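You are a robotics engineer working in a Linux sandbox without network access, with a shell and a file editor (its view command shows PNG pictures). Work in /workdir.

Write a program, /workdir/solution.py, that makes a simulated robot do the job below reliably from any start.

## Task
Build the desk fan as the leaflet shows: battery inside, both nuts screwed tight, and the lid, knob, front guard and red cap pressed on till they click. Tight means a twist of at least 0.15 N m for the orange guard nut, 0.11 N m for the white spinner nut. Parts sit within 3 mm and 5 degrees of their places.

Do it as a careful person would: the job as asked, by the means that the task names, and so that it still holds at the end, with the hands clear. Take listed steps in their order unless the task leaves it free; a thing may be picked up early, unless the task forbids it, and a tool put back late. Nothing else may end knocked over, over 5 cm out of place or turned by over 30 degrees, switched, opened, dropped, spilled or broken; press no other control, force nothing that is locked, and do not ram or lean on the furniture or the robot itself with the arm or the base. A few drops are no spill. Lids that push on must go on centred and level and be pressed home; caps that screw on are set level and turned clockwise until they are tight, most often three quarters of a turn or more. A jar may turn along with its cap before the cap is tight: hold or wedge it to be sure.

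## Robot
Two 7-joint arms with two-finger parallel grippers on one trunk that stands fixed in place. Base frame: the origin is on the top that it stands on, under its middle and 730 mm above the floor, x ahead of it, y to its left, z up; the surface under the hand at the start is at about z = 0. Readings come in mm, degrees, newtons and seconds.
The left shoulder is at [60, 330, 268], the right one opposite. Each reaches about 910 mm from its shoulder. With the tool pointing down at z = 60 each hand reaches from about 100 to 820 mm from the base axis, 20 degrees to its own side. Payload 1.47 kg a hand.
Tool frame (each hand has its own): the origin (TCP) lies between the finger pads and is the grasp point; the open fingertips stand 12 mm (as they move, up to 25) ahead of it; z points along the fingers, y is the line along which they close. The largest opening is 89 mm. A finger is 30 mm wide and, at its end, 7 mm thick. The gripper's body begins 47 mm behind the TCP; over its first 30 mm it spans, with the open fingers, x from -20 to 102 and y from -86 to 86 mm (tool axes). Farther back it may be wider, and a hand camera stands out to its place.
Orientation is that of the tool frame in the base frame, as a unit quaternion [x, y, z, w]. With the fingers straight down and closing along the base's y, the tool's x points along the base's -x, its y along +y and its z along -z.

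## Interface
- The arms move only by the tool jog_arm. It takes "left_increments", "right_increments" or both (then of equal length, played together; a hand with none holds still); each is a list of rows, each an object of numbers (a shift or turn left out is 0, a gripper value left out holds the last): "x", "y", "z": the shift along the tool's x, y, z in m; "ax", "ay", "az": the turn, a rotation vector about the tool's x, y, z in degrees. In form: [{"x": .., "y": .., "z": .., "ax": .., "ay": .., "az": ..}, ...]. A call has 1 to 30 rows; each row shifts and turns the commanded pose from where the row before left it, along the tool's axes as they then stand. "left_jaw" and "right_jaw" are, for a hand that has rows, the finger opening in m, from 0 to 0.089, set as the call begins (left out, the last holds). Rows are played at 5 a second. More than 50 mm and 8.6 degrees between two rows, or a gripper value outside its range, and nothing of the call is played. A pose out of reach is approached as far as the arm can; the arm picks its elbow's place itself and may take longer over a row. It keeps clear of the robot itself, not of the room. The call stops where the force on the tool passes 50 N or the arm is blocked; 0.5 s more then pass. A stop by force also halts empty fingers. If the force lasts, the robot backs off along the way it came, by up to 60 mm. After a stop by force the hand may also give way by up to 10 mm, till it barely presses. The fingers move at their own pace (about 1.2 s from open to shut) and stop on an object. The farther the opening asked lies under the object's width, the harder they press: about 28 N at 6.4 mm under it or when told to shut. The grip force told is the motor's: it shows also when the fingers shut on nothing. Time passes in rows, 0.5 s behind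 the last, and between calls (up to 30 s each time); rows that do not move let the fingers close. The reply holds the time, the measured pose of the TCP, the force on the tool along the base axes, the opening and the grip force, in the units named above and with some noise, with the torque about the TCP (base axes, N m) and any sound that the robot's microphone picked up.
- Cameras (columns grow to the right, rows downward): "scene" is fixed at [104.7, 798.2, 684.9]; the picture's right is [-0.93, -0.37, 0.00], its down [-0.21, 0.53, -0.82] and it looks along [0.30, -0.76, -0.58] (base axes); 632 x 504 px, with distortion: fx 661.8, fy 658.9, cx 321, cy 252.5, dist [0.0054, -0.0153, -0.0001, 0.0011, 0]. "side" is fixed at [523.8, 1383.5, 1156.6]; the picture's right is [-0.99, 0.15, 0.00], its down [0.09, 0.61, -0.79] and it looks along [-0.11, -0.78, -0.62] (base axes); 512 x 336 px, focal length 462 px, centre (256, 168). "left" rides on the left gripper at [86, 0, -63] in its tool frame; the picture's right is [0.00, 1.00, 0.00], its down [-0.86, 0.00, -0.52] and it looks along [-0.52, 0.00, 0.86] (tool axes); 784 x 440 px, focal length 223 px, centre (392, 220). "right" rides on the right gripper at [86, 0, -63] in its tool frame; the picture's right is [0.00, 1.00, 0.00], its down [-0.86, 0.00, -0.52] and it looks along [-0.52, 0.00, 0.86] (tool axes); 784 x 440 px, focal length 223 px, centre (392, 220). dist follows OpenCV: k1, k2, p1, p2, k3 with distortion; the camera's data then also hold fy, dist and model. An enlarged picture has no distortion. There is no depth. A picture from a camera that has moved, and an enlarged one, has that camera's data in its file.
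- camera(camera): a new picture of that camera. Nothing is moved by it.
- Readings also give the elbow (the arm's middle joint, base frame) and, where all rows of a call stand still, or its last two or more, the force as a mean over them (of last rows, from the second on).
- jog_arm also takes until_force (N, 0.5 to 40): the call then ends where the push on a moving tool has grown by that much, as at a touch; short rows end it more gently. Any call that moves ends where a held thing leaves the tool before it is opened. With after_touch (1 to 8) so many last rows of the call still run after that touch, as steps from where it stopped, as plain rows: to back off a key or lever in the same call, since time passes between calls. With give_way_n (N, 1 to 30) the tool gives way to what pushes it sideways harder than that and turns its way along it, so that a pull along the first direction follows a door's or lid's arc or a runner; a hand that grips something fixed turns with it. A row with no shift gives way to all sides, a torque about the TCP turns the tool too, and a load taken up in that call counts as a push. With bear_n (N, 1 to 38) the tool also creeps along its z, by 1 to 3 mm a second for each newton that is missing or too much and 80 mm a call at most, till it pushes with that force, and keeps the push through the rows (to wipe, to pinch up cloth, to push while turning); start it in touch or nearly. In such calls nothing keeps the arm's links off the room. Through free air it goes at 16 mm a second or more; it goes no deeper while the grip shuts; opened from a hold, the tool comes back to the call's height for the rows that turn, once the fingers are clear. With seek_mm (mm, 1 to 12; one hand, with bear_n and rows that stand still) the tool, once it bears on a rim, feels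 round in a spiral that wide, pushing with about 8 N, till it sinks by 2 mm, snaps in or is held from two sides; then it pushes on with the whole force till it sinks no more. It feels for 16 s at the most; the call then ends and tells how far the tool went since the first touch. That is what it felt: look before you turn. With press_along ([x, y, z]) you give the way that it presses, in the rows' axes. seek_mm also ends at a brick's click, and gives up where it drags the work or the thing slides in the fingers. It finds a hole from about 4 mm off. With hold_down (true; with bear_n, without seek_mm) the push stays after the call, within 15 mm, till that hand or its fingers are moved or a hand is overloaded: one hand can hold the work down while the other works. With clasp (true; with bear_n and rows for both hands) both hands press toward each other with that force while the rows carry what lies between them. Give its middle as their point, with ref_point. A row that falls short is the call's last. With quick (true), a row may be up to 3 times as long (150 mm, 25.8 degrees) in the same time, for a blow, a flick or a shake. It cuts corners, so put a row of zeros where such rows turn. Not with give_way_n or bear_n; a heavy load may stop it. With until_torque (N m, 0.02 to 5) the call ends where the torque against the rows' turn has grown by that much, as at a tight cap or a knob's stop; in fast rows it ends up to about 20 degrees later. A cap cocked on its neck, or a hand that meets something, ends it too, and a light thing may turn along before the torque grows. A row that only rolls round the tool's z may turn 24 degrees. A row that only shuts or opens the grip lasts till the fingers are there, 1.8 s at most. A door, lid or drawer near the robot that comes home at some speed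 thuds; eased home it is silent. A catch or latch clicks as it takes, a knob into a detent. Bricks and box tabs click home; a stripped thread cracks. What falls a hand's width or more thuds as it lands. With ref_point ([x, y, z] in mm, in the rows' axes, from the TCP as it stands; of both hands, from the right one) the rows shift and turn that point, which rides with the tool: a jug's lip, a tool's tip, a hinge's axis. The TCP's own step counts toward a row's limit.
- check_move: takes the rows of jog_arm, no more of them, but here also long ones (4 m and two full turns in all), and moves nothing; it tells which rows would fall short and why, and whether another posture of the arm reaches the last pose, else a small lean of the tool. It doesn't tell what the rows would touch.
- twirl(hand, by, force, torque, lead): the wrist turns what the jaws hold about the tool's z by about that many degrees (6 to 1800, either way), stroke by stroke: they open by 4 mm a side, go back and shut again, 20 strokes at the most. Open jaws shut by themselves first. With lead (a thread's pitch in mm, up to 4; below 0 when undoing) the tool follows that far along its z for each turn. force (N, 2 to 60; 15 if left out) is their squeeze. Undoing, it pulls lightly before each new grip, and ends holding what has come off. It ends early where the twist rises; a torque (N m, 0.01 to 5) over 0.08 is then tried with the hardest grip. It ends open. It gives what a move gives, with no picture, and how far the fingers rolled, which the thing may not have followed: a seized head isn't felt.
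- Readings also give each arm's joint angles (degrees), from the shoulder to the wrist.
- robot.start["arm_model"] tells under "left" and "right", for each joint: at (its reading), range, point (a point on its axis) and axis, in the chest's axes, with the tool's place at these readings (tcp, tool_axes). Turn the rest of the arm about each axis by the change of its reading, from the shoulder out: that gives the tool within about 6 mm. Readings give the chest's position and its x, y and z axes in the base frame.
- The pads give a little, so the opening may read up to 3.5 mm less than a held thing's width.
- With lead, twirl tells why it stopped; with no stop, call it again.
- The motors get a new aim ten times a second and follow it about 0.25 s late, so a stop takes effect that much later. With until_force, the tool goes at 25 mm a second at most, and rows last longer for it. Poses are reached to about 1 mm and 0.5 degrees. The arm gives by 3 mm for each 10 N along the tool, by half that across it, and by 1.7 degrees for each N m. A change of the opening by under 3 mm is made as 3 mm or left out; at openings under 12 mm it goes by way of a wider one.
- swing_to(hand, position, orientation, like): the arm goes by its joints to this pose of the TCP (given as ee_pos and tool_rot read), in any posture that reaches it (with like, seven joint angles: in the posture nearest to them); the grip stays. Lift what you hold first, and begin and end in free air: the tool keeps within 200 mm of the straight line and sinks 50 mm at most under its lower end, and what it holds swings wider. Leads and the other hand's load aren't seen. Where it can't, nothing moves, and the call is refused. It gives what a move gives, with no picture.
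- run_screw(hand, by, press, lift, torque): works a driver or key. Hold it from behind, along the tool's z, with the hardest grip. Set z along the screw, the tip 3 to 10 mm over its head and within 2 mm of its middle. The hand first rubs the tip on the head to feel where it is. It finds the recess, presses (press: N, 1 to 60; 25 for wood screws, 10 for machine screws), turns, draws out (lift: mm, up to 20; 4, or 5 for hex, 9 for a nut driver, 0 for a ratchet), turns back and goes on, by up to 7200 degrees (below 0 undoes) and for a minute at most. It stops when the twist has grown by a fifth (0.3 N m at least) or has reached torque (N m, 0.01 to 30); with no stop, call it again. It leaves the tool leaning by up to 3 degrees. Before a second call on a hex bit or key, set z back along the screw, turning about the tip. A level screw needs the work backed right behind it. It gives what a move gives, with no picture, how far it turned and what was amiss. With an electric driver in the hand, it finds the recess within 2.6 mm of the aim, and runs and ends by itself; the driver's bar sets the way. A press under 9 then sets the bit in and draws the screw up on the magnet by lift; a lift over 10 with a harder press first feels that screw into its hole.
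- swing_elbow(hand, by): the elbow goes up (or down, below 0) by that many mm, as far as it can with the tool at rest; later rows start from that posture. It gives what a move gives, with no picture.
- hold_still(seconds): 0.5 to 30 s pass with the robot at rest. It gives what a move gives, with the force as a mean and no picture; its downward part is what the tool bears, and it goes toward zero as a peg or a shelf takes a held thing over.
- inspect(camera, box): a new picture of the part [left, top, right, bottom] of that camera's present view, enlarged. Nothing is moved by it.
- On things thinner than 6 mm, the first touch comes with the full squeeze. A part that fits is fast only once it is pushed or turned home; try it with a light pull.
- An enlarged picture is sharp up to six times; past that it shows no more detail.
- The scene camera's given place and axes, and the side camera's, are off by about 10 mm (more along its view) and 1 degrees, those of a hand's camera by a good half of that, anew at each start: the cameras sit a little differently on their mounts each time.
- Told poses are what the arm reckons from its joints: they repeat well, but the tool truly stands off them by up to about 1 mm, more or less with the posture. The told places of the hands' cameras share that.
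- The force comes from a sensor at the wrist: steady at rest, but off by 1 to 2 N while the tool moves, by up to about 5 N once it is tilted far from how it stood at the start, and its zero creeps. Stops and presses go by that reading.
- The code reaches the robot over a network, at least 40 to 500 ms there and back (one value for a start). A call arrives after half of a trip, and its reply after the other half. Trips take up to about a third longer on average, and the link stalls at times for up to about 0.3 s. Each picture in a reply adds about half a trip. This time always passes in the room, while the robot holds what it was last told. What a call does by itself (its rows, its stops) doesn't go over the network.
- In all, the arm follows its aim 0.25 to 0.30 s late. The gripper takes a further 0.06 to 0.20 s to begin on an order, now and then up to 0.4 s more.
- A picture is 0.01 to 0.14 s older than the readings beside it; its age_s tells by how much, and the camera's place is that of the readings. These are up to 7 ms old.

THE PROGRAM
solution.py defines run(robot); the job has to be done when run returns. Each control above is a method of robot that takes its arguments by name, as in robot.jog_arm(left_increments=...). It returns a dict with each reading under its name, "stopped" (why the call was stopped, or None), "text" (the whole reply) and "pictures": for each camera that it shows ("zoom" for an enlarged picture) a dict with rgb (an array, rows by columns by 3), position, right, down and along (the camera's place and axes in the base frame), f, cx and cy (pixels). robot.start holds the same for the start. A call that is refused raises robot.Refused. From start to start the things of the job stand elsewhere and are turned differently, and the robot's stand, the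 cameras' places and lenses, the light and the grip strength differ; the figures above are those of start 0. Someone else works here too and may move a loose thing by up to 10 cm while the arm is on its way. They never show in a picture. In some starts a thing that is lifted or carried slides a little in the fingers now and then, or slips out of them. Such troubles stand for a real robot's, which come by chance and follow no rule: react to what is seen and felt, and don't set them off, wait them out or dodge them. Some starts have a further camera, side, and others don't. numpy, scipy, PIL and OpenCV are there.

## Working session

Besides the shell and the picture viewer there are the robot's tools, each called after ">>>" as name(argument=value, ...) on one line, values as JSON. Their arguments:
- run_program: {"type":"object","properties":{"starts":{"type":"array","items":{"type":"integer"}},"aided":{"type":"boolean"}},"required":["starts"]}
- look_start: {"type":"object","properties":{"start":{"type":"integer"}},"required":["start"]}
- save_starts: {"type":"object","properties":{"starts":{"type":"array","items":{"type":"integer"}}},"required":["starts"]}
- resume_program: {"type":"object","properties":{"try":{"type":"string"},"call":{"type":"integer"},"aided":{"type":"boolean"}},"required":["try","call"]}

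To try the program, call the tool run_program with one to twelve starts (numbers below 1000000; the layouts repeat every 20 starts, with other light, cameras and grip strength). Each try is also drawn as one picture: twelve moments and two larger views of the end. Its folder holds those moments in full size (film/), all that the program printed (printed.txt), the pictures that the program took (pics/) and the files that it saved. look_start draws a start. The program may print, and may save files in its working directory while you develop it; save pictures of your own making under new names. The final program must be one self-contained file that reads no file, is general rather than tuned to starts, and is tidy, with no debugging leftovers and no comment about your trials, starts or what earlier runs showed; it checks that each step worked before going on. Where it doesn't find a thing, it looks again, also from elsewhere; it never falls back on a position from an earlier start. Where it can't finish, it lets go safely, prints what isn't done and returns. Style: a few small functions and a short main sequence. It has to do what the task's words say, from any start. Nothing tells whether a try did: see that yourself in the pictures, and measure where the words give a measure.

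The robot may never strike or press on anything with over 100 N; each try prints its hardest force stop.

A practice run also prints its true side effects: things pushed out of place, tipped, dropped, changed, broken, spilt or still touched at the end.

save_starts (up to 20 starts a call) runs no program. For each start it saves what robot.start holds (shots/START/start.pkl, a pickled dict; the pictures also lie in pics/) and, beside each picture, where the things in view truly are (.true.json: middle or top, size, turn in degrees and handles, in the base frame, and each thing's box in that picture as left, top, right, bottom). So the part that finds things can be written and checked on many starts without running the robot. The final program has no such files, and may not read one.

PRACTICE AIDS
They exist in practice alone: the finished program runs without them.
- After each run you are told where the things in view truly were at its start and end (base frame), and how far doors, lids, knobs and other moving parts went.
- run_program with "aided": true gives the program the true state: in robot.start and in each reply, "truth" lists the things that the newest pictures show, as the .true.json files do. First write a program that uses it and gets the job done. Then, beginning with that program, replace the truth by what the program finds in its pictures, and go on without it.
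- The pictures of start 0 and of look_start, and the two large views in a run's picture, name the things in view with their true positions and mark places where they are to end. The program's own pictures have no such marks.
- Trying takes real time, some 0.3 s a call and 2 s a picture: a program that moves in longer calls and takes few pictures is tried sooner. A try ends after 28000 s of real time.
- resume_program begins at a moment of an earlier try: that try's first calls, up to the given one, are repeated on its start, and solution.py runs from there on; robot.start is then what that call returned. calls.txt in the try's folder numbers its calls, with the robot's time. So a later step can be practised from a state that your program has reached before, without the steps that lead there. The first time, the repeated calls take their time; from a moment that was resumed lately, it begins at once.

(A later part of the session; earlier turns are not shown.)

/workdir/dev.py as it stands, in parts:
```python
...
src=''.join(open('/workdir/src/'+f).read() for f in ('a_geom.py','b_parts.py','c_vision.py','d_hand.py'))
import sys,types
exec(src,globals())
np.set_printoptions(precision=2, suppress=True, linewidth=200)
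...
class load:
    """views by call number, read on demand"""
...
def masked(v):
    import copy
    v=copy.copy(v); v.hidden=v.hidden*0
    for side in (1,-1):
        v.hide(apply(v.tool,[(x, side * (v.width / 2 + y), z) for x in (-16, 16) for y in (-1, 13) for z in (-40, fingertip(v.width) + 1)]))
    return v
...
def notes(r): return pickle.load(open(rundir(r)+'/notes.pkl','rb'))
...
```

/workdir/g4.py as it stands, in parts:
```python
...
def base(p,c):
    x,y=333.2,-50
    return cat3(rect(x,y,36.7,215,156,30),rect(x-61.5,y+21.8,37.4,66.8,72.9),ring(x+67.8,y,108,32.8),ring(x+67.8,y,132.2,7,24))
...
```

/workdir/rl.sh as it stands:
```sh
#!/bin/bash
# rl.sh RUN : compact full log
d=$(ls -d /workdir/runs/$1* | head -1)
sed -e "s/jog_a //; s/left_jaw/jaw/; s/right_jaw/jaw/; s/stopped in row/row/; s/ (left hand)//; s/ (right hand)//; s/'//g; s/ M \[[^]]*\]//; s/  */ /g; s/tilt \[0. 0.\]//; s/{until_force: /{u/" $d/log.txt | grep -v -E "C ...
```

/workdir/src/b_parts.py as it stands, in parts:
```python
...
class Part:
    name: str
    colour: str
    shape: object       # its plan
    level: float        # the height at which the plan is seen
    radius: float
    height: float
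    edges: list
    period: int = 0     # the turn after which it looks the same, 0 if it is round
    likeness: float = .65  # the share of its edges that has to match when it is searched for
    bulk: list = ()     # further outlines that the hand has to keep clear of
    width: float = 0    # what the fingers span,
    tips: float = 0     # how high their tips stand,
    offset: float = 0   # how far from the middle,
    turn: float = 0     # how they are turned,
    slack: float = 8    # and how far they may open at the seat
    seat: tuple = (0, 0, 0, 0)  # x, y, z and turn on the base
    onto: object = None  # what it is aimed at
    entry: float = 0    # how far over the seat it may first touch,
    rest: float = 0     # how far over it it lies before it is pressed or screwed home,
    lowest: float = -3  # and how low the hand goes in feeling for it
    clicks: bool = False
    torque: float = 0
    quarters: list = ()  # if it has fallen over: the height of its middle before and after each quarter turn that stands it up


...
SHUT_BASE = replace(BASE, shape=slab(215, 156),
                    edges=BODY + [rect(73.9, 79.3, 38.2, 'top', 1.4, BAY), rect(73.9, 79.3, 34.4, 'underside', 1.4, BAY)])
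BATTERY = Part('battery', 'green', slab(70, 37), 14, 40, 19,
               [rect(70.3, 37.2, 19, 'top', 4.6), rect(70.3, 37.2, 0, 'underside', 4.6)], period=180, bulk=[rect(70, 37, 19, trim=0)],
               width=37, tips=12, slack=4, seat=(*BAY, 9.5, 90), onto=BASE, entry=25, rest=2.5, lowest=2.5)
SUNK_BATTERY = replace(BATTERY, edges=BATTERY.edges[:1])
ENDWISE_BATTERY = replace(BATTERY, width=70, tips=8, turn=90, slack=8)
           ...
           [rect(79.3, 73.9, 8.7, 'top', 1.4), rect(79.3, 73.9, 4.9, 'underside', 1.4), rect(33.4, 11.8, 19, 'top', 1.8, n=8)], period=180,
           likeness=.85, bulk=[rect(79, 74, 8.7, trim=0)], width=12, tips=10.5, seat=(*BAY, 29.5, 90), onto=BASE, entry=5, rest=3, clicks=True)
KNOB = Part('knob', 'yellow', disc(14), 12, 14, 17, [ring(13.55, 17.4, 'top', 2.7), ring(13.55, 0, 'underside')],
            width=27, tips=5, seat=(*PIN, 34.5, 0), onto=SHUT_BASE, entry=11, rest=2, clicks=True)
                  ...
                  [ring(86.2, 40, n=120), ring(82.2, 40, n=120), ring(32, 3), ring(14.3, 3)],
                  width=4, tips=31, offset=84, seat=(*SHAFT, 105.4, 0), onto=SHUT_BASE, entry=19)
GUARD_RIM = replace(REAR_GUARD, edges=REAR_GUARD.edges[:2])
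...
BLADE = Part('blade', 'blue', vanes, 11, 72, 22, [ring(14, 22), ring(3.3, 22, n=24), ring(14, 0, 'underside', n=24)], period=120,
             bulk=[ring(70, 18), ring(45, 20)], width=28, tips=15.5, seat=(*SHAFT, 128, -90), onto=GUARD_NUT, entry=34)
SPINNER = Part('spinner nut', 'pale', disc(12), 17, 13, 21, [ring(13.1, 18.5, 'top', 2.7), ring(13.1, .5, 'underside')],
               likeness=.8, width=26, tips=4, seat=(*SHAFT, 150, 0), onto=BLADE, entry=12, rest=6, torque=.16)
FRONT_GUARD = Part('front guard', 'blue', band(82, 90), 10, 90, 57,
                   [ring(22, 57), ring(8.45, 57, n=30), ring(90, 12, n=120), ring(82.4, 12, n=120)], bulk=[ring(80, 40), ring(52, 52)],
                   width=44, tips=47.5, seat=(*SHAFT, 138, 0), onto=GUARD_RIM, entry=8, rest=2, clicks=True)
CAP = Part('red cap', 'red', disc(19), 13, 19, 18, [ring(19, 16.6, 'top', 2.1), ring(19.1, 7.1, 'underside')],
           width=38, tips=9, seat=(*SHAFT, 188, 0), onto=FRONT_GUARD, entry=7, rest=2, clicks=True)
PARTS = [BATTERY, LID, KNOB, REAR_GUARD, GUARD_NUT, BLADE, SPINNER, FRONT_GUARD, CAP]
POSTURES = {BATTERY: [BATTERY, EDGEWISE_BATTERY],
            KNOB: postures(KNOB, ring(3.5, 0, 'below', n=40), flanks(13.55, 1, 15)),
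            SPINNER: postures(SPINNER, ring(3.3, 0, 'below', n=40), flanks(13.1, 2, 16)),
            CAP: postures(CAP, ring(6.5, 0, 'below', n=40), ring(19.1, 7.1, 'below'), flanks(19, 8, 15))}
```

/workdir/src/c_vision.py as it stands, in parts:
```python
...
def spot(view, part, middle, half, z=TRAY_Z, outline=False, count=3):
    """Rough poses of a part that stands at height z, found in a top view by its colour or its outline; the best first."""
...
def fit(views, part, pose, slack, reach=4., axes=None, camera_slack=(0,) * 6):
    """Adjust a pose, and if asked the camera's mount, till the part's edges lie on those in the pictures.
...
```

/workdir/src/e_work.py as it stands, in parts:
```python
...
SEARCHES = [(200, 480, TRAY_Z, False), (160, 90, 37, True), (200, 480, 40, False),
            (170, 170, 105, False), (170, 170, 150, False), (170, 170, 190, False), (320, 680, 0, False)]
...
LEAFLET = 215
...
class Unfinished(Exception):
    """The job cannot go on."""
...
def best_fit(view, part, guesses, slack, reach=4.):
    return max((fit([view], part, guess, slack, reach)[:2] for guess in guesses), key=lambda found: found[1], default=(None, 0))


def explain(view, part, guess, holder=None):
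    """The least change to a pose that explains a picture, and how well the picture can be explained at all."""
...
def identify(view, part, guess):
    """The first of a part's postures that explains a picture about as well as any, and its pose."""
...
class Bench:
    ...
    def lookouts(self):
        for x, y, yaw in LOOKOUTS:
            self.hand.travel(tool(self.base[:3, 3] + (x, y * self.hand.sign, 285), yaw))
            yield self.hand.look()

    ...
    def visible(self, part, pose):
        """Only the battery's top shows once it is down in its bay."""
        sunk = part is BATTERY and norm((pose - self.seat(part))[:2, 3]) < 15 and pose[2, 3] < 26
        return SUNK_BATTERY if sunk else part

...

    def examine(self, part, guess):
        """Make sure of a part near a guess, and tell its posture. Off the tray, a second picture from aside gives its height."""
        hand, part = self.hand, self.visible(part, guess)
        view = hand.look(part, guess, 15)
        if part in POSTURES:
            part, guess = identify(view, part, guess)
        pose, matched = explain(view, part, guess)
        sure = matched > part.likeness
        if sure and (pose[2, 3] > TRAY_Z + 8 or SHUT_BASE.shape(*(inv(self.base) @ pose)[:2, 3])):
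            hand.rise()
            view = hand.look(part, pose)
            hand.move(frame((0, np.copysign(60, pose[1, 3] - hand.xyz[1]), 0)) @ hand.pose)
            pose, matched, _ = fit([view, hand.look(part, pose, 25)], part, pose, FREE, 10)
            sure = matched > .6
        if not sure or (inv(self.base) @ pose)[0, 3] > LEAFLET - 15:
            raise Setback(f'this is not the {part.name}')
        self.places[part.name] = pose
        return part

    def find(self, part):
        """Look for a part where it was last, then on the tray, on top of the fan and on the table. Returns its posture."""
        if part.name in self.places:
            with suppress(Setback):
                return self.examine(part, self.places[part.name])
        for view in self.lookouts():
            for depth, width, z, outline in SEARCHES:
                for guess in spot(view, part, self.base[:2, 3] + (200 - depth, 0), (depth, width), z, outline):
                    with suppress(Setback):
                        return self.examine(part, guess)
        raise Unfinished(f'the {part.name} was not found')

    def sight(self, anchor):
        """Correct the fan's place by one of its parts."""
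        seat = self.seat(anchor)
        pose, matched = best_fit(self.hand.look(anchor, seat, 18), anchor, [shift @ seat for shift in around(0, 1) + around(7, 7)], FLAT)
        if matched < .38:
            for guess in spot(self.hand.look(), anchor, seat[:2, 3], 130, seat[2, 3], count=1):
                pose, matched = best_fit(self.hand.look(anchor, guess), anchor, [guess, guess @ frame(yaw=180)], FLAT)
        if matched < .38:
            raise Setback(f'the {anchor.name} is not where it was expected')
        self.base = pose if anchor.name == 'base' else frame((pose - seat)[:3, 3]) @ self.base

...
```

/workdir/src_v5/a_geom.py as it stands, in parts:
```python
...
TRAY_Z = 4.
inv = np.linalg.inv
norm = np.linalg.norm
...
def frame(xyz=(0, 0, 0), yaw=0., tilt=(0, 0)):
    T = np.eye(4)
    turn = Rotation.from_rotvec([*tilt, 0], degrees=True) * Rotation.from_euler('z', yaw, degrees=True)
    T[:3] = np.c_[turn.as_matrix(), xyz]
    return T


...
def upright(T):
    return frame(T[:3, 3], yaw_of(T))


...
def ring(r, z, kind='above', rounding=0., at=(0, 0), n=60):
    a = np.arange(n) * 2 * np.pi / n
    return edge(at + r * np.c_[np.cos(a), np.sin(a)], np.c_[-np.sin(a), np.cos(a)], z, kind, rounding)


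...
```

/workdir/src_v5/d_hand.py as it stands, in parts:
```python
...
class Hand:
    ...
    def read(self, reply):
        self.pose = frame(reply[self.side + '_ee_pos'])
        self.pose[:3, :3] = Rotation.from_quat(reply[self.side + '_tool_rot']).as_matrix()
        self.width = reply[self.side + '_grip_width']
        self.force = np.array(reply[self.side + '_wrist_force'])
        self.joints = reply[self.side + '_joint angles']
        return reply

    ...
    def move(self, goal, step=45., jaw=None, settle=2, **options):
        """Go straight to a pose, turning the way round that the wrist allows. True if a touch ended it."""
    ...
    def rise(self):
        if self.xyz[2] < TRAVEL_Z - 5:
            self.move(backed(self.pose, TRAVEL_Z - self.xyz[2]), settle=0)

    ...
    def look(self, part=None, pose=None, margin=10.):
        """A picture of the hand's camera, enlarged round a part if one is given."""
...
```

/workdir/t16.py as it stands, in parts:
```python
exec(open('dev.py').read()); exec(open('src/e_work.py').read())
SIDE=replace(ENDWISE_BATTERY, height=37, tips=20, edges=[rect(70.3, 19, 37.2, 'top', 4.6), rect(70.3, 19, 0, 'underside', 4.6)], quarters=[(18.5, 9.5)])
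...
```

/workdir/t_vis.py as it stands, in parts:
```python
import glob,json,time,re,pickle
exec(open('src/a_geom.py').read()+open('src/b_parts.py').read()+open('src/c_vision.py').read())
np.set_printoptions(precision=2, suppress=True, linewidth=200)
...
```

```bash
cd /workdir && ./rl.sh 031_start27 532 646 165 | grep -v -E "posture|seat|\{u6\}" | sed 's/ el \[[^]]*\]//'
```

```text
[532 1412s] confirm red cap [353.39 0.79 197.56] yaw 0.0 tilt [-0.09 -0.1 ] q 0.77
[532 1412s] FOUND red cap 2 [353.39 0.79 197.56] yaw 0.0 tilt [-0.09 -0.1 ]
[533 1419s] r -> [316.3, -380.4, 289.9] y119.3 t0.3 j [-57, 141, 16] w 47.1 0.0 F [-0.4, -0.8, -0.2] 
[534 1421s] r -> [319.4, -419.8, 290.1] y89.8 t0.4 j [-57, 139, 36] w 47.1 0.1 F [-0.5, -0.8, 0.2] 
[534 1421s] grasp [353.34 0.84 225.64] yaw 135.0 tilt [-0.09 -0.1 ] room 17.2
[535 1427s] l {jaw: 0.052} -> [352.4, 0.1, 270.9] y134.8 t0.2 j [-7, 118, 1] w 52.1 0.0 F [0.2, -0.1, 0.2] 
[536 1427s] fit red cap 2 [352.67 0.77 197.56] yaw 0.0 tilt [-0.09 -0.1 ] q 0.76 moved [-0.72 -0.02 -0. ] T [353.0, 1.0, 202.0] -78.0 0
[541 1438s] l {u4.5} -> [353.0, 0.9, 225.4] y135.0 t0.1 j [-6, 123, 2] w 52.1 0.1 F [0.4, -0.1, 0.3] 
[542 1438s] fit red cap 2 [352.63 1.22 197.56] yaw 0.0 tilt [-0.09 -0.1 ] q 0.76 moved [-0.04 0.45 -0. ] T [353.0, 1.0, 202.0] -78.0 0
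[543 1442s] l {jaw: 0.029} -> [353.0, 0.8, 225.4] y135.0 t0.1 j [-6, 123, 2] w 37.2 19.2 F [0.2, -0.3, 0.5] 
[544 1445s] l {u4.5} -> [352.7, 0.7, 255.0] y135.0 t0.1 j [-7, 120, 1] w 37.2 19.2 F [0.5, -0.4, 0.3] 
[545 1445s] held red cap 2 [352.44 1.07 227.56] yaw 0.0 tilt [-0.09 -0.1 ] q 0.66 moved [-0.21 -0.21 0. ] T [352.0, 1.0, 232.0] -78.0 0
[546 1447s] l -> [352.5, 0.7, 270.2] y135.0 t0.1 j [-8, 118, 1] w 37.2 19.8 F [0.2, -0.3, 0.3] 
[547 1450s] l -> [258.7, 512.0, 271.2] y172.2 t0.5 j [-50, 144, -26] w 37.2 18.9 F [0.2, -0.2, 0.4] 
[548 1453s] l -> [259.5, 511.1, 53.1] y172.7 t0.3 j [-25, 167, -24] w 37.2 19.3 F [0.5, -0.1, 0.1] 
[549 1455s] l {u4.5} -> [259.2, 512.3, 31.9] y172.7 t0.3 j [-18, 168, -26] w 37.2 19.5 F [0.6, 0.0, 0.7] row 10: TOUCH 
[550 1458s] l {jaw: 0.046} -> [259.2, 512.3, 31.9] y172.7 t0.3 j [-18, 168, -26] w 45.9 0.2 F [0.4, 0.1, 0.3] 
[551 1459s] l -> [258.9, 511.9, 56.8] y172.7 t0.3 j [-26, 167, -25] w 45.9 0.2 F [0.2, 0.1, 0.1] 
[552 1461s] l {jaw: 0.052} -> [258.9, 511.9, 77.1] y172.7 t0.3 j [-32, 166, -24] w 52.1 0.1 F [0.6, -0.3, 0.2] 
[553 1463s] l -> [262.5, 510.1, 42.2] y172.6 t30.1 j [5, 149, -23] w 52.1 0.0 F [1.5, 0.1, -0.2] 
[554 1465s] l {u4.5} -> [262.5, 510.9, 30.0] y172.3 t30.3 j [8, 149, -24] w 52.1 0.1 F [1.2, 0.1, 0.0] 
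[555 1468s] l {jaw: 0.029} -> [262.5, 510.9, 30.0] y172.3 t30.3 j [8, 149, -24] w 37.5 21.3 F [1.3, 0.1, 0.2] 
[556 1470s] l -> [263.0, 510.9, 45.9] y172.6 t30.1 j [4, 149, -23] w 37.5 21.1 F [1.3, 0.2, -0.1] 
[557 1473s] l -> [236.2, 513.8, 38.4] y172.6 t60.1 j [-65, 173, -95] w 37.5 21.6 F [-1.1, -0.3, -1.1] 
[558 1475s] l {u4.5} -> [236.2, 514.1, 25.4] y172.6 t60.1 j [-65, 172, -96] w 37.5 20.9 F [-1.3, 0.4, 0.1] row 7: TOUCH 
[559 1478s] l {jaw: 0.052} -> [236.2, 514.1, 25.4] y172.6 t60.1 j [-65, 172, -96] w 51.5 0.0 F [-1.0, -0.1, -0.9] 
[560 1482s] l -> [272.5, 508.5, 42.3] y172.3 t29.8 j [6, 148, -24] w 51.5 0.3 F [1.5, 0.3, 0.0] 
[561 1484s] l {u4.5} -> [272.0, 509.9, 30.7] y172.4 t30.0 j [9, 148, -25] w 51.5 0.1 F [1.3, 0.2, 0.0] 
[562 1487s] l {jaw: 0.029} -> [272.1, 509.9, 30.8] y172.4 t30.0 j [9, 148, -25] w 37.2 20.9 F [1.4, 0.2, 0.2] 
[563 1488s] l -> [272.7, 509.6, 45.0] y172.9 t30.3 j [6, 147, -24] w 37.2 20.6 F [1.3, 0.4, -0.2] 
[564 1492s] l -> [246.5, 512.8, 39.1] y172.7 t59.9 j [-65, 173, -92] w 37.2 20.7 F [-1.2, -0.5, -1.0] 
[565 1494s] l {u4.5} -> [246.4, 512.6, 25.4] y172.4 t60.3 j [-66, 172, -94] w 37.2 21.0 F [-1.1, -0.1, -0.2] row 7: TOUCH 
[566 1496s] l {jaw: 0.052} -> [246.4, 512.6, 25.4] y172.4 t60.3 j [-66, 172, -94] w 52.1 0.0 F [-1.0, -0.4, -1.1] 
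[567 1500s] l -> [257.5, 511.0, 84.0] y172.4 t0.4 j [-33, 166, -26] w 52.1 0.0 F [0.3, -0.1, 0.2] 
[568 1501s] swing l {hand: left, by: 250} -> [257.3, 510.9, 83.9] y172.5 t0.4 j [-28, 167, -36] w 52.1 0.1 F [0.4, 0.0, 0.3] [left hand out of rea
[568 1501s] RIGHTED red cap 2
[569 1501s] fit red cap [259.08 510.68 -4.49] yaw 37.7  q 0.85 moved [ 1.53 -0.53 -4.49] T [259.0, 511.0, 9.0] -163.0 180
[569 1501s] fit red cap 2 [259.03 510.66 -0.51] yaw 37.7  q 0.91 moved [0. 0. 0.] T [259.0, 511.0, 9.0] -163.0 180
[569 1501s] FOUND red cap 2 [259.03 510.66 -0.51] yaw 37.7 
[569 1501s] setback the red cap does not stand upright
[569 1501s] SETBACK the red cap does not stand upright
[570 1507s] l {jaw: 0.0521} -> [257.4, 511.0, 84.0] y172.4 t0.4 j [-28, 167, -36] w 52.1 0.1 F [0.4, -0.1, 0.4] 
[571 1509s] l -> [257.4, 511.7, 108.6] y172.4 t0.3 j [-33, 165, -36] w 52.1 0.0 F [0.4, 0.1, 0.2] 
[572 1511s] l {jaw: 0.052} -> [256.9, 511.4, 128.6] y172.4 t0.4 j [-36, 164, -36] w 52.1 0.1 F [0.3, -0.2, 0.1] 
[573 1512s] swing l {hand: left, by: 250} -> [256.7, 511.5, 128.5] y172.4 t0.4 j [-34, 164, -41] w 52.1 0.1 F [0.3, 0.0, 0.4] [left hand out of re
[574 1512s] fit red cap [261.5 510.38 -0.51] yaw 37.7  q 0.57 moved [ 2.47 -0.28 0. ] T [259.0, 511.0, 9.0] -163.0 180
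[574 1512s] fit red cap 2 [258.97 510.7 -0.87] yaw 37.7  q 0.85 moved [-0. 0. 0.] T [259.0, 511.0, 9.0] -163.0 180
[574 1512s] FOUND red cap 2 [258.97 510.7 -0.87] yaw 37.7 
[574 1512s] grasp [258.97 510.7 27.21] yaw -142.3  room 90.3
[575 1519s] l -> [257.2, 511.3, 270.2] y172.4 t0.4 j [-43, 145, -41] w 52.1 0.1 F [0.4, -0.2, 0.1] 
[576 1521s] l {jaw: 0.052} -> [258.5, 511.0, 270.1] y-142.4 t0.2 j [-43, 146, -2] w 52.1 0.2 F [0.2, -0.2, 0.2] 
[577 1524s] l {jaw: 0.052} -> [258.8, 510.9, 72.4] y-142.1 t0.3 j [-23, 168, -1] w 52.1 0.1 F [0.4, -0.3, 0.2] 
[578 1524s] fit red cap 2 [258.64 510.05 -0.87] yaw 37.7  q 0.90 moved [-0.33 -0.65 0. ] T [259.0, 511.0, 9.0] -163.0 180
[584 1536s] l {u4.5} -> [259.1, 509.2, 27.3] y-142.6 t0.3 j [-11, 170, -2] w 52.1 0.1 F [0.4, -0.2, 0.3] 
[585 1536s] fit red cap 2 [258.04 509.87 -0.87] yaw 37.7  q 0.89 moved [-0.6 -0.17 0. ] T [259.0, 511.0, 9.0] -163.0 180
[586 1539s] l {jaw: 0.029} -> [259.1, 509.2, 27.4] y-142.6 t0.3 j [-11, 170, -2] w 37.5 20.1 F [0.6, -0.2, 0.7] 
[587 1542s] l {u4.5} -> [259.2, 509.3, 57.4] y-142.6 t0.3 j [-19, 169, -2] w 37.5 20.2 F [0.3, -0.3, -0.1] 
[588 1542s] held red cap 2 [258.56 508.98 29.13] yaw 37.7  q 0.93 moved [ 0.61 -0.79 -0. ] T [260.0, 510.0, 39.0] -163.0 180
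[589 1545s] l -> [258.9, 509.4, 270.1] y-142.6 t0.1 j [-43, 146, -2] w 37.5 19.4 F [0.3, 0.0, 0.1] 
[590 1547s] l -> [257.4, 511.2, 269.7] y172.8 t0.2 j [-44, 146, -40] w 37.5 20.3 F [0.4, -0.1, 0.0] 
[591 1549s] l -> [258.4, 510.9, 53.1] y172.4 t0.2 j [-19, 169, -41] w 37.5 20.1 F [0.4, -0.3, 0.0] 
[592 1552s] l {u4.5} -> [259.1, 511.5, 27.4] y172.4 t0.2 j [-11, 169, -43] w 37.5 20.1 F [0.4, -0.1, 0.4] row 12: TOUCH 
[593 1555s] l {jaw: 0.046} -> [259.1, 511.5, 27.4] y172.4 t0.2 j [-11, 169, -43] w 45.9 0.0 F [0.4, 0.1, 0.1] 
[594 1556s] l -> [258.3, 510.9, 51.9] y172.4 t0.2 j [-18, 169, -41] w 45.9 0.1 F [0.5, 0.1, 0.2] 
[595 1558s] l {jaw: 0.052} -> [258.9, 511.1, 72.5] y172.4 t0.2 j [-24, 168, -41] w 52.1 0.1 F [0.3, -0.1, 0.1] 
[596 1560s] l -> [262.5, 510.3, 42.0] y172.5 t29.7 j [3, 149, -21] w 52.1 0.0 F [1.5, 0.3, 0.1] 
[597 1562s] l {u4.5} -> [262.4, 510.8, 30.8] y172.6 t29.8 j [5, 149, -20] w 52.1 0.1 F [1.4, 0.1, -0.1] 
[598 1565s] l {jaw: 0.029} -> [262.3, 511.0, 31.0] y172.6 t30.1 j [6, 149, -20] w 37.5 21.8 F [0.7, -0.3, 3.3] 
[599 1567s] l -> [262.5, 510.0, 44.8] y172.6 t30.1 j [3, 149, -20] w 37.5 21.9 F [1.4, 0.3, 0.0] 
[600 1570s] l -> [236.6, 514.9, 39.2] y172.7 t59.9 j [-52, 175, -122] w 37.5 21.8 F [-1.0, -0.3, -1.2] 
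[601 1572s] l {u4.5} -> [236.5, 514.3, 25.5] y172.6 t60.1 j [-54, 174, -124] w 37.5 21.9 F [-1.2, -0.3, -0.1] row 7: TOUCH 
[602 1575s] l {jaw: 0.052} -> [236.5, 514.3, 25.4] y172.6 t60.1 j [-54, 174, -124] w 52.4 0.0 F [-0.9, -0.2, -0.6] 
[603 1578s] l -> [272.5, 509.5, 42.7] y172.5 t29.9 j [4, 147, -20] w 52.4 0.1 F [1.3, 0.3, -0.1] 
[604 1581s] l {u4.5} -> [272.2, 509.2, 30.5] y172.5 t29.9 j [6, 147, -19] w 52.4 0.1 F [1.5, 0.3, -0.2] 
[605 1584s] l {jaw: 0.029} -> [272.2, 509.2, 30.5] y172.5 t29.9 j [6, 147, -19] w 29.1 0.1 F [1.4, 0.4, -0.1] 
[605 1584s] setback the fingers did not close on the red cap
[605 1584s] SETBACK the fingers did not close on the red cap
[606 1586s] l {jaw: 0.046} -> [272.2, 509.2, 30.5] y172.5 t29.9 j [6, 147, -19] w 46.5 0.0 F [1.4, 0.3, -0.1] 
[607 1588s] l -> [284.2, 507.1, 51.5] y172.5 t29.9 j [4, 145, -20] w 46.5 0.2 F [1.4, 0.3, 0.0] 
[608 1590s] l {jaw: 0.052} -> [294.0, 506.2, 69.0] y172.5 t29.9 j [3, 143, -21] w 52.4 0.1 F [1.4, 0.2, -0.2] 
[609 1591s] swing l {hand: left, by: 250} -> [293.9, 506.2, 68.9] y172.5 t29.9 j [3, 143, -21] w 52.4 0.1 F [1.5, 0.2, -0.3] [left hand out of rea
[610 1591s] fit red cap [291.19 506.98 -3.77] yaw -7.2  q 0.97 moved [33.63 -4.23 -3.77] T [290.0, 507.0, 9.0] 148.0 180
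[610 1591s] fit red cap 2 [289.23 507.27 -0.17] yaw -7.2  q 0.97 moved [-0.01 0. 0. ] T [290.0, 507.0, 9.0] 148.0 180
[610 1591s] FOUND red cap 2 [289.23 507.27 -0.17] yaw -7.2 
[610 1591s] grasp [289.23 507.27 27.92] yaw -142.2  room 87.7
[611 1596s] l -> [394.1, 492.6, 243.4] y172.5 t29.9 j [3, 111, -23] w 52.4 0.0 F [1.4, 0.2, -0.2] 
[612 1600s] l {jaw: 0.052} -> [288.5, 507.2, 269.9] y-142.2 t0.4 j [-38, 142, 4] w 52.4 0.1 F [0.5, 0.0, 0.3] 
[613 1602s] l {jaw: 0.052} -> [290.0, 508.9, 73.0] y-142.3 t0.2 j [-18, 164, 4] w 52.4 0.1 F [0.4, -0.1, 0.2] 
[614 1602s] fit red cap 2 [289.58 507.04 -0.17] yaw -7.2  q 0.89 moved [ 0.35 -0.23 0. ] T [290.0, 507.0, 9.0] 148.0 180
[616 1608s] l {u4.5} -> [289.5, 506.7, 27.8] y-142.3 t0.2 j [-7, 166, 3] w 52.4 0.0 F [0.6, -0.1, 0.4] 
[617 1608s] fit red cap 2 [289.48 506.74 -0.17] yaw -7.2  q 0.91 moved [-0.09 -0.3 0. ] T [290.0, 507.0, 9.0] 148.0 180
[618 1611s] l {jaw: 0.029} -> [289.5, 506.7, 28.0] y-142.3 t0.2 j [-7, 166, 3] w 37.5 19.2 F [0.7, 0.0, 0.5] 
[619 1614s] l {u4.5} -> [289.7, 506.8, 57.4] y-142.3 t0.2 j [-14, 165, 4] w 37.5 18.9 F [0.4, -0.1, 0.0] 
[620 1614s] held red cap 2 [289.38 506.75 29.08] yaw -7.2 tilt [-0. -0.] q 0.93 moved [-0.07 0.09 -0.76] T [290.0, 507.0, 38.0] 148.0 180
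[621 1616s] l -> [288.8, 507.0, 270.2] y-142.2 t0.1 j [-38, 143, 4] w 37.5 19.6 F [0.7, 0.0, 0.0] 
[622 1618s] l -> [257.7, 509.8, 269.8] y172.7 t0.3 j [-45, 146, -37] w 37.5 19.2 F [0.7, -0.2, -0.1] 
[623 1621s] l -> [258.6, 511.4, 53.4] y172.7 t0.3 j [-20, 169, -38] w 37.5 19.4 F [0.7, -0.1, 0.0] 
[624 1624s] l {u4.5} -> [257.9, 511.2, 27.8] y172.2 t0.3 j [-12, 170, -40] w 37.5 19.6 F [0.5, -0.1, 0.6] row 12: TOUCH 
[625 1626s] l {jaw: 0.046} -> [257.9, 511.2, 27.8] y172.2 t0.3 j [-12, 170, -40] w 46.5 0.0 F [0.7, -0.1, 0.2] 
[626 1628s] l -> [257.2, 510.7, 52.9] y172.2 t0.3 j [-20, 169, -38] w 46.5 0.1 F [0.8, -0.1, 0.1] 
[627 1629s] l {jaw: 0.052} -> [257.2, 510.5, 72.8] y172.2 t0.3 j [-25, 168, -38] w 52.1 0.1 F [0.2, -0.2, 0.5] 
[628 1632s] l -> [263.5, 510.4, 42.2] y172.5 t30.0 j [4, 148, -21] w 52.4 0.1 F [1.7, 0.2, 0.1] 
[629 1634s] l {u4.5} -> [262.4, 511.1, 31.2] y172.8 t30.1 j [6, 149, -20] w 52.4 0.0 F [1.7, 0.3, 0.0] 
[630 1637s] l {jaw: 0.029} -> [262.5, 511.2, 31.3] y172.8 t30.1 j [6, 149, -20] w 37.5 21.4 F [0.9, 0.1, 3.3] 
[631 1638s] l -> [262.1, 509.9, 44.4] y172.8 t30.1 j [3, 149, -21] w 37.5 22.1 F [1.7, 0.2, -0.2] 
[632 1642s] l -> [236.5, 514.4, 39.1] y172.2 t60.0 j [-56, 175, -114] w 37.5 21.9 F [-0.7, -0.2, -1.0] 
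[633 1644s] l {u4.5} -> [236.2, 514.2, 25.3] y172.2 t60.0 j [-56, 174, -116] w 37.5 21.2 F [-1.0, 0.0, 0.2] row 8: TOUCH 
[634 1647s] l {jaw: 0.052} -> [236.2, 514.2, 25.3] y172.2 t60.0 j [-56, 174, -116] w 52.4 0.0 F [-1.0, -0.4, -1.1] 
[635 1650s] l -> [272.6, 509.3, 42.7] y172.6 t29.9 j [4, 147, -21] w 52.4 0.1 F [1.6, 0.2, 0.1] 
[636 1653s] l {u4.5} -> [271.4, 509.2, 29.7] y172.6 t29.9 j [7, 148, -21] w 52.4 0.0 F [1.8, 0.2, 0.0] 
[637 1656s] l {jaw: 0.029} -> [271.5, 509.1, 29.6] y172.5 t30.3 j [7, 147, -21] w 37.5 19.4 F [1.8, 0.3, 0.2] 
[638 1657s] l -> [273.6, 509.2, 45.4] y172.6 t30.0 j [4, 147, -21] w 37.5 19.5 F [1.6, 0.1, -0.2] 
[639 1661s] l -> [245.8, 513.1, 39.3] y172.3 t60.3 j [-56, 176, -116] w 37.5 19.2 F [-0.8, -0.2, -1.2] 
[640 1663s] l {u4.5} -> [246.4, 512.7, 25.4] y172.5 t59.9 j [-57, 174, -117] w 37.5 18.9 F [-0.9, -0.1, -0.2] row 7: TOUCH 
[641 1665s] l {jaw: 0.052} -> [246.4, 512.7, 25.4] y172.5 t59.9 j [-57, 174, -117] w 52.1 0.1 F [-0.9, -0.3, -1.0] 
[642 1668s] l -> [257.2, 511.5, 83.8] y172.4 t0.4 j [-28, 167, -37] w 52.1 0.1 F [0.6, -0.1, 0.1] 
[643 1670s] swing l {hand: left, by: 250} -> [257.0, 511.5, 83.7] y172.5 t0.4 j [-26, 168, -45] w 52.1 0.1 F [0.7, -0.2, 0.2] [left hand out of re
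[643 1670s] RIGHTED red cap 2
[644 1670s] fit red cap [255.89 510.85 -0. ] yaw -52.4  q 0.95 moved [-1.67 -0.35 0. ] T [256.0, 511.0, 9.0] 53.0 0
[644 1670s] fit red cap [255.63 510.87 -0.41] yaw -52.4  q 0.95 moved [-0. -0. 0.] T [256.0, 511.0, 9.0] 53.0 0
[644 1670s] FOUND red cap 0 [255.63 510.87 -0.41] yaw -52.4 
[644 1670s] grasp [255.63 510.87 32.68] yaw -142.4  room 94.3
[645 1675s] l -> [256.3, 512.0, 270.1] y172.4 t0.4 j [-43, 146, -45] w 52.1 0.1 F [0.6, -0.2, 0.0] 
[646 1677s] l {jaw: 0.052} -> [256.1, 510.6, 270.6] y-142.6 t0.3 j [-43, 146, -6] w 52.1 0.0 F [0.7, -0.1, 0.1] 
```

```bash
cd /workdir && ./rl.sh 031_start27 520 532 165 | grep -E "posture|fit|confirm"; ./rl.sh 031_start25 569 592 165 | grep -E "posture|fit|confirm|sight"; ./rl.sh 031_start24 404 420 165 | grep -E "posture|fit|confirm|sight" | head -12;  ./rl.sh 031_start20 316 360 165 | grep -E "posture|fit|confirm|sight" | head -12
```

```text
[525 1396s] fit red cap [ 213.99 -309.29 4.34] yaw 0.0  q 0.00 moved [0. 0. 0.] T [353.0, 1.0, 202.0] -78.0 0
[525 1396s] posture red cap 2 [ 216.22 -311.95 7.42] yaw 0.0  q 0.23
[525 1396s] posture red cap 0 [ 213.99 -309.29 4.34] yaw 0.0  q 0.00
[525 1396s] posture red cap 1 [ 216.38 -306.54 -1.52] yaw 17.0  q 0.27
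[525 1396s] fit red cap 2 [ 216.2 -311.97 7.42] yaw 0.0  q 0.28 moved [-0.02 -0.02 0. ] T [353.0, 1.0, 202.0] -78.0 0
[529 1404s] fit red cap [414.69 -2.15 145.44] yaw 0.0 tilt [11.43 9.68] q 0.52 moved [-44.79 6.77 40.44] T [353.0, 1.0, 202.0] -78.0 0
[529 1404s] posture red cap 2 [353.34 0.81 197.63] yaw 0.0  q 0.77
[529 1404s] posture red cap 0 [440.09 -3.4 123.47] yaw 0.0  q 0.40
[529 1404s] posture red cap 1 [446.41 -10.85 107.83] yaw -26.3  q 0.46
[529 1404s] fit red cap 2 [353.34 0.82 197.63] yaw 0.0  q 0.77 moved [0. 0.01 0. ] T [353.0, 1.0, 202.0] -78.0 0
[532 1412s] confirm red cap [353.39 0.79 197.56] yaw 0.0 tilt [-0.09 -0.1 ] q 0.77
[574 1370s] fit red cap [ 212.25 -378.56 3.79] yaw 0.0  q 0.00 moved [0. 0. 0.] T [355.0, -74.0, 202.0] -47.0 0
[574 1370s] posture red cap 2 [ 212.25 -378.56 3.79] yaw 0.0  q 0.00
[574 1370s] posture red cap 0 [ 212.25 -378.56 3.79] yaw 0.0  q 0.00
[574 1370s] posture red cap 1 [ 212.25 -378.56 3.79] yaw 0.0  q 0.00
[574 1370s] fit red cap 2 [ 226.53 -394.04 3.79] yaw 0.0  q 0.16 moved [ 14.29 -15.48 0. ] T [355.0, -74.0, 202.0] -47.0 0
[578 1378s] fit red cap [411.63 -84. 119.78] yaw 0.0 tilt [-10.85 24.24] q 0.46 moved [-19.56 -5.44 14.78] T [355.0, -74.0, 202.0] -47.0 0
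[578 1378s] posture red cap 2 [431.19 -84.68 99.94] yaw 0.0  q 0.34
[578 1378s] posture red cap 0 [419.74 -77.53 121.04] yaw 0.0  q 0.28
[578 1378s] posture red cap 1 [359.3 -74.8 181.46] yaw -3.2  q 0.84
[578 1378s] fit red cap 1 [359.3 -74.81 181.46] yaw -3.0  q 0.97 moved [ 0. -0.01 0. ] T [355.0, -74.0, 202.0] -47.0 0
[581 1384s] confirm red cap [357.56 -72.93 184.5 ] yaw -3.2 tilt [ 5.08 -4.18] q 0.86
[583 1387s] fit red cap 1 [347.61 -69.01 186.11] yaw -1.6 tilt [17.48 31.6 ] q 0.90 moved [-9.94 3.91 1.61] T [355.0, -74.0, 202.0] -47.0 0
[586 1391s] fit red cap [355.07 -74.62 193.08] yaw -1.6 tilt [-0.18 -0.08] q 0.98 moved [ 7.45 -5.61 6.98] T [355.0, -74.0, 202.0] -47.0 0
[586 1391s] posture red cap 2 [355.05 -74.59 196.96] yaw -1.6  q 0.74
[586 1391s] posture red cap 0 [355.05 -74.59 193.1 ] yaw -1.6  q 0.98
[586 1391s] posture red cap 1 [335.97 -81.62 240.19] yaw -127.6  q 0.53
[586 1391s] fit red cap [355.05 -74.59 193.1 ] yaw -1.6  q 0.98 moved [-0. -0. 0.] T [355.0, -74.0, 202.0] -47.0 0
[589 1396s] confirm red cap [354.94 -74.65 193.3 ] yaw -1.6 tilt [-0.17 0.37] q 1.00
[590 1396s] sight base [286.12 -72.24 4. ] yaw -1.6  q 0.62 moved [-1.08 0.31 0. ] T [286.0, -72.0, 85.0] -92.0 0
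[409 1146s] fit front guard [ 367.14 -291.82 4. ] yaw 0.0  q 0.30 moved [ 2.12 -7.95 0. ] T [377.0, -268.0, 33.0] 95.0 180
[412 1151s] fit front guard [ 378.89 -268.87 40. ] yaw 0.0  q 0.50 moved [-0.02 0.87 0. ] T [377.0, -268.0, 33.0] 95.0 180
[415 1155s] fit front guard [ 376.98 -268.05 37.28] yaw 0.0  q 0.58 moved [-1.93 -0.32 -2.72] T [377.0, -268.0, 33.0] 95.0 180
[418 1162s] fit front guard [ 377.4 -266.72 40. ] yaw 0.0  q 0.49 moved [0.49 1.02 0. ] T [377.0, -268.0, 33.0] 95.0 180
[321 738s] fit blade [296.04 119.65 4. ] yaw -0.1  q 0.00 moved [0. 0. 0.] T [399.0, -25.0, 150.0] 48.0 45
[324 741s] fit blade [475.33 -13.72 4. ] yaw 76.3  q 0.34 moved [-6.2 -0.03 0. ] T [399.0, -25.0, 150.0] 48.0 45
[325 741s] fit blade [450.75 -19.42 40. ] yaw 76.1  q 0.30 moved [-6.78 0.26 0. ] T [399.0, -25.0, 150.0] 48.0 45
[326 741s] fit blade [410.08 -22.56 105. ] yaw 79.8  q 0.35 moved [-1.45 3.13 0. ] T [399.0, -25.0, 150.0] 48.0 45
[327 741s] fit blade [413.73 -67.12 150. ] yaw 111.6  q 0.28 moved [ 6.2 -3.43 0. ] T [399.0, -25.0, 150.0] 48.0 45
[328 741s] fit blade [352.05 -32.7 190. ] yaw 74.8  q 0.41 moved [-9.48 4.99 0. ] T [399.0, -25.0, 150.0] 48.0 45
[329 741s] fit blade [479.94 -7.27 0. ] yaw 83.2  q 0.25 moved [-3.59 6.42 0. ] T [399.0, -25.0, 150.0] 48.0 45
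[332 752s] fit blade [ 462.87 -132.7 40. ] yaw 69.5  q 0.29 moved [-0.66 0.99 0. ] T [399.0, -25.0, 150.0] 48.0 45
[333 752s] fit blade [413.48 -65.26 105. ] yaw 77.1  q 0.33 moved [-2.05 2.43 0. ] T [399.0, -25.0, 150.0] 48.0 45
[334 752s] fit blade [ 471.36 -160.73 111.56] yaw 96.2 tilt [ 46.2 -29.41] q 0.67 moved [9.83 4.96 6.56] T [399.0, -25.0, 150.0] 48.0 45
[337 758s] confirm blade [ 453.21 -130.89 133.33] yaw 95.3 tilt [ 46.39 -30.15] q 0.38
[338 758s] fit blade [356.99 -0.13 184.25] yaw 67.9  q 0.46 moved [-28.54 23.56 34.25] T [399.0, -25.0, 150.0] 48.0 45
```

```bash
cd /workdir && python3 - <<'EOF'
def sub(p, pairs):
    s=open(p).read()
    for a,b in pairs:
        assert s.count(a)==1,(p,a,s.count(a))
        s=s.replace(a,b)
    open(p,'w').write(s)
s=open('src/e_work.py').read()
a=s.index("    def examine("); b=s.index("    def sight(")
s=s[:a]+'''    def examine(self, part, guess):
        """How well a part shows near a guess, its posture and its pose. Off the tray, a second picture from aside gives its height."""
        hand, lying, pose = self.hand, self.visible(part, guess), guess
        plausible = lambda: norm((pose - guess)[:3, 3]) < 45 and (inv(self.base) @ pose)[0, 3] < LEAFLET - 15
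        view = hand.look(lying, guess, 15)
        if lying in POSTURES:
            lying, pose = identify(view, lying, guess)
        pose, matched = explain(view, lying, pose)
        if matched > .65 and plausible() and (pose[2, 3] > TRAY_Z + 8 or SHUT_BASE.shape(*(inv(self.base) @ pose)[:2, 3])):
            hand.rise()
            views, aside = [hand.look(lying, pose)], frame((0, 60 * hand.sign, 0))
            hand.move(aside @ hand.pose)
            views.append(hand.look(lying, pose, 25))
            hand.move(inv(aside) @ hand.pose)
            pose, matched, _ = fit(views, lying, pose, FREE, 10)
        return matched * plausible(), lying, pose

    def guesses(self, part):
        """Where a part was last, then what looks like it on the tray, on top of the fan and on the table."""
        if part.name in self.places:
            yield self.places[part.name]
        for view in self.lookouts():
            for depth, width, z, outline in SEARCHES:
                yield from spot(view, part, self.base[:2, 3] + (200 - depth, 0), (depth, width), z, outline)

    def find(self, part):
        """Take the first sure sighting of a part, else the best one. Returns its posture."""
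        best = .65, None, None
        for guess in self.guesses(part):
            best = max(best, self.examine(part, guess), key=lambda sighting: sighting[0])
            if best[0] > part.sure:
                break
        if best[1] is None:
            raise Unfinished(f'the {part.name} was not found')
        _, lying, self.places[part.name] = best
        return lying

'''+s[b:]
open('src/e_work.py','w').write(s)
sub('src/b_parts.py',[
("    likeness: float = .65  # the share of its edges that has to match when it is searched for\n","    sure: float = .88   # the share of its edges that has to match for a search to end\n"),
("likeness=.85, ",""),("likeness=.8, ",""),
("                  width=4, tips=31,","                  sure=.7, width=4, tips=31,"),
("             bulk=[ring(70, 18), ring(45, 20)], width=28","             sure=.7, bulk=[ring(70, 18), ring(45, 20)], width=28"),
("                   width=44, tips=47.5,","                   sure=.7, width=44, tips=47.5,"),
("SUNK_BATTERY = replace(BATTERY, edges=BATTERY.edges[:1])","SUNK_BATTERY = replace(BATTERY, edges=BATTERY.edges[:1])"),
])
EOF
cat t9.py | head -40; cat > t18.py <<'EOF'
# posture discrimination with a given flank spacing, on recorded pictures with truth
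import sys
STEP=sys.argv[1]
s=open('dev.py').read().replace("exec(src,globals())","exec(src.replace('np.arange(low, high, 1.5)','np.arange(low, high, %s)'),globals())"%STEP)
exec(s); exec(open('src/e_work.py').read())
byname={p.name:p for p in PARTS}
for r in sys.argv[2:]:
    V=load(r); seen=set()
    for n in notes(r):
        part=byname.get(n['part'])
        if part not in (KNOB,SPINNER,CAP) or n['kind']!='fit' or not n['truth'] or n['q']<.75 or n['call'] in seen or n['call']<72: continue
        T=np.array(n['truth'][0]); tilt=n['truth'][2]; true=norm((n['pose'][:3,3]-T)[:2])<8
        if true and tilt<20: continue
        seen.add(n['call']); v=masked(V[n['call']])
        g=upright(n['pose'])
        fits=[best_fit(v, lying, [g @ frame(yaw=yaw) for yaw in range(0, lying.period or 1, 20)], LEVEL, 6) for lying in POSTURES[part]]
        print(r[-2:],n['call'],part.name[:5],'tilt %d'%tilt if true else 'FALSE',' '.join('%.2f'%q for p,q in fits),end=' | ',flush=True)
    print()
EOF
(OMP_NUM_THREADS=1 python3 t18.py 1.5 031_start22 031_start26 030_start23 029 028 > o1.txt 2>&1 &) ; OMP_NUM_THREADS=1 python3 t18.py .5 031_start22 031_start26 030_start23 029 028 > o2.txt 2>&1; sleep 10; cat o1.txt; echo; cat o2.txt
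```

```text
exec(open('/workdir/t8.py').read().split("for r,part,k")[0])
for d in sorted(glob.glob('runs/022*'))[5:9]:
    r=os.path.basename(d); V=load(r); n=[n for n in notes(r) if n['part']=='red cap'][0]
    v=masked(V[n['call']]); f=ident(v,CAP,n['guess']); print(r,ps(n['guess']),ps(f[2][0]),f[2][1],len(trace(v,POSTURES[CAP][2],f[2][0],.7,np.eye(4))[0]), v.camera[:3,3])
22 258 spinn FALSE 0.22 0.28 0.78 | 22 259 spinn FALSE 0.25 0.36 0.83 | 22 358 spinn FALSE 0.28 0.51 0.78 | 22 397 spinn FALSE 0.26 0.33 0.81 | 22 415 spinn FALSE 0.25 0.26 0.77 | 22 416 spinn FALSE 0.25 0.31 0.79 | 22 417 spinn FALSE 0.24 0.29 0.79 | 22 426 spinn FALSE 0.32 0.43 0.73 | 22 440 spinn FALSE 0.25 0.40 0.80 | 22 458 spinn FALSE 0.21 0.34 0.78 | 22 459 spinn FALSE 0.30 0.34 0.80 | 22 460 spinn FALSE 0.25 0.22 0.78 | 22 468 spinn FALSE 0.43 0.44 0.91 | 22 474 spinn FALSE 0.69 0.77 0.97 | 22 482 spinn FALSE 0.31 0.52 0.81 | 22 491 spinn FALSE 0.26 0.37 0.80 | 22 492 spinn FALSE 0.24 0.37 0.78 | 22 493 spinn FALSE 0.21 0.34 0.81 | 22 501 spinn FALSE 0.43 0.45 0.91 | 22 510 spinn FALSE 0.49 0.53 0.91 | 22 520 spinn FALSE 0.30 0.28 0.82 | 
26 251 spinn FALSE 0.53 0.57 0.74 | 26 252 spinn FALSE 0.44 0.48 0.78 | 26 258 spinn FALSE 0.29 0.34 0.73 | 26 265 spinn FALSE 0.51 0.53 0.74 | 26 268 spinn FALSE 0.41 0.43 0.74 | 26 393 spinn FALSE 0.39 0.45 0.77 | 26 394 spinn FALSE 0.43 0.37 0.81 | 26 405 spinn FALSE 0.37 0.56 0.50 | 26 416 spinn FALSE 0.28 0.32 0.82 | 26 427 spinn FALSE 0.39 0.52 0.48 | 26 465 spinn FALSE 0.33 0.50 0.77 | 26 466 spinn FALSE 0.31 0.29 0.82 | 26 467 spinn FALSE 0.26 0.43 0.77 | 26 471 spinn FALSE 0.32 0.36 0.74 | 26 474 spinn FALSE 0.38 0.54 0.72 | 26 476 spinn FALSE 0.54 0.59 0.85 | 26 481 spinn FALSE 0.59 0.73 0.83 | 26 484 spinn FALSE 0.55 0.60 0.75 | 26 490 spinn FALSE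 0.25 0.34 0.82 | 26 501 spinn FALSE 0.38 0.54 0.49 | 26 521 spinn FALSE 0.31 0.28 0.82 | 
23 256 knob tilt 180 0.98 0.65 0.47 | 23 257 knob tilt 180 0.98 0.97 0.48 | 23 263 knob tilt 180 1.00 1.00 0.79 | 23 270 knob tilt 180 0.99 0.95 0.70 | 
29 78 knob tilt 90 0.36 0.30 1.00 | 29 89 spinn tilt 180 0.96 0.98 0.61 | 29 90 spinn tilt 180 0.97 0.98 0.47 | 29 96 red c FALSE 0.91 0.77 0.56 | 29 97 red c tilt 180 0.92 0.73 0.59 | 29 101 knob tilt 90 0.30 0.28 1.00 | 29 105 knob tilt 90 0.47 0.63 1.00 | 29 108 knob tilt 90 0.57 0.68 1.00 | 29 135 spinn tilt 180 0.98 1.00 0.76 | 29 136 spinn tilt 180 0.95 0.98 0.78 | 29 139 spinn tilt 180 0.97 1.00 0.64 | 29 142 spinn tilt 180 0.80 0.69 0.63 | 29 176 red c tilt 180 0.94 0.93 0.94 | 29 177 red c tilt 180 0.95 0.93 0.94 | 29 180 red c tilt 180 0.86 0.83 0.50 | 29 187 red c tilt 180 0.86 0.72 0.48 | 
28 78 knob tilt 90 0.33 0.28 1.00 | 28 85 red c tilt 180 0.92 0.77 0.59 | 28 88 knob tilt 90 0.41 0.60 1.00 | 28 92 knob tilt 90 0.54 0.66 1.00 | 28 118 spinn FALSE 0.46 0.51 1.00 | 28 123 spinn FALSE 0.54 0.53 1.00 | 28 130 spinn FALSE 0.49 0.78 0.85 | 28 157 spinn tilt 180 0.96 0.97 0.50 | 28 160 spinn tilt 180 0.77 0.38 0.58 | 28 201 red c tilt 180 0.90 0.70 0.50 | 28 205 red c tilt 180 0.85 0.82 0.52 | 28 208 red c tilt 180 0.84 0.70 0.50 | 28 235 red c tilt 151 0.31 0.23 0.67 | 28 240 red c tilt 151 0.43 0.30 0.36 | 28 244 red c tilt 151 0.39 0.53 0.38 | 28 248 red c tilt 151 0.25 0.42 0.45 | 

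22 258 spinn FALSE 0.29 0.28 0.62 | 22 259 spinn FALSE 0.31 0.36 0.64 | 22 358 spinn FALSE 0.33 0.51 0.62 | 22 397 spinn FALSE 0.29 0.33 0.62 | 22 415 spinn FALSE 0.39 0.26 0.60 | 22 416 spinn FALSE 0.29 0.31 0.62 | 22 417 spinn FALSE 0.31 0.29 0.62 | 22 426 spinn FALSE 0.51 0.43 0.65 | 22 440 spinn FALSE 0.31 0.40 0.62 | 22 458 spinn FALSE 0.32 0.34 0.63 | 22 459 spinn FALSE 0.35 0.34 0.62 | 22 460 spinn FALSE 0.28 0.22 0.60 | 22 468 spinn FALSE 0.46 0.44 0.92 | 22 474 spinn FALSE 0.74 0.77 0.98 | 22 482 spinn FALSE 0.50 0.52 0.86 | 22 491 spinn FALSE 0.31 0.37 0.64 | 22 492 spinn FALSE 0.37 0.37 0.63 | 22 493 spinn FALSE 0.25 0.34 0.62 | 22 501 spinn FALSE 0.43 0.45 0.92 | 22 510 spinn FALSE 0.52 0.53 0.89 | 22 520 spinn FALSE 0.33 0.28 0.63 | 
26 251 spinn FALSE 0.56 0.57 0.74 | 26 252 spinn FALSE 0.43 0.48 0.63 | 26 258 spinn FALSE 0.41 0.34 0.67 | 26 265 spinn FALSE 0.57 0.53 0.67 | 26 268 spinn FALSE 0.46 0.43 0.72 | 26 393 spinn FALSE 0.38 0.45 0.59 | 26 394 spinn FALSE 0.55 0.37 0.65 | 26 405 spinn FALSE 0.35 0.56 0.60 | 26 416 spinn FALSE 0.41 0.32 0.65 | 26 427 spinn FALSE 0.34 0.52 0.63 | 26 465 spinn FALSE 0.47 0.50 0.61 | 26 466 spinn FALSE 0.32 0.29 0.65 | 26 467 spinn FALSE 0.37 0.43 0.64 | 26 471 spinn FALSE 0.42 0.36 0.68 | 26 474 spinn FALSE 0.46 0.54 0.81 | 26 476 spinn FALSE 0.60 0.59 0.81 | 26 481 spinn FALSE 0.54 0.73 0.83 | 26 484 spinn FALSE 0.63 0.60 0.74 | 26 490 spinn FALSE 0.29 0.34 0.65 | 26 501 spinn FALSE 0.31 0.54 0.56 | 26 521 spinn FALSE 0.35 0.28 0.65 | 
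23 256 knob tilt 180 0.97 0.65 0.57 | 23 257 knob tilt 180 0.99 0.97 0.61 | 23 263 knob tilt 180 1.00 1.00 0.74 | 23 270 knob tilt 180 0.99 0.95 0.69 | 
29 78 knob tilt 90 0.38 0.30 1.00 | 29 89 spinn tilt 180 0.94 0.98 0.57 | 29 90 spinn tilt 180 0.93 0.98 0.57 | 29 96 red c FALSE 0.89 0.77 0.57 | 29 97 red c tilt 180 0.89 0.73 0.60 | 29 101 knob tilt 90 0.34 0.28 1.00 | 29 105 knob tilt 90 0.53 0.63 1.00 | 29 108 knob tilt 90 0.54 0.68 1.00 | 29 135 spinn tilt 180 1.00 1.00 0.83 | 29 136 spinn tilt 180 0.87 0.98 0.82 | 29 139 spinn tilt 180 0.96 1.00 0.56 | 29 142 spinn tilt 180 0.80 0.69 0.64 | 29 176 red c tilt 180 0.95 0.93 0.93 | 29 177 red c tilt 180 0.96 0.93 0.93 | 29 180 red c tilt 180 0.87 0.83 0.52 | 29 187 red c tilt 180 0.85 0.72 0.48 | 
28 78 knob tilt 90 0.38 0.28 1.00 | 28 85 red c tilt 180 0.90 0.77 0.51 | 28 88 knob tilt 90 0.50 0.60 1.00 | 28 92 knob tilt 90 0.50 0.66 1.00 | 28 118 spinn FALSE 0.53 0.51 0.86 | 28 123 spinn FALSE 0.58 0.53 1.00 | 28 130 spinn FALSE 0.51 0.78 0.87 | 28 157 spinn tilt 180 0.94 0.97 0.56 | 28 160 spinn tilt 180 0.82 0.38 0.63 | 28 201 red c tilt 180 0.88 0.70 0.47 | 28 205 red c tilt 180 0.87 0.82 0.53 | 28 208 red c tilt 180 0.83 0.70 0.55 | 28 235 red c tilt 151 0.34 0.23 0.75 | 28 240 red c tilt 151 0.46 0.30 0.49 | 28 244 red c tilt 151 0.48 0.53 0.50 | 28 248 red c tilt 151 0.28 0.42 0.47 | 
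```

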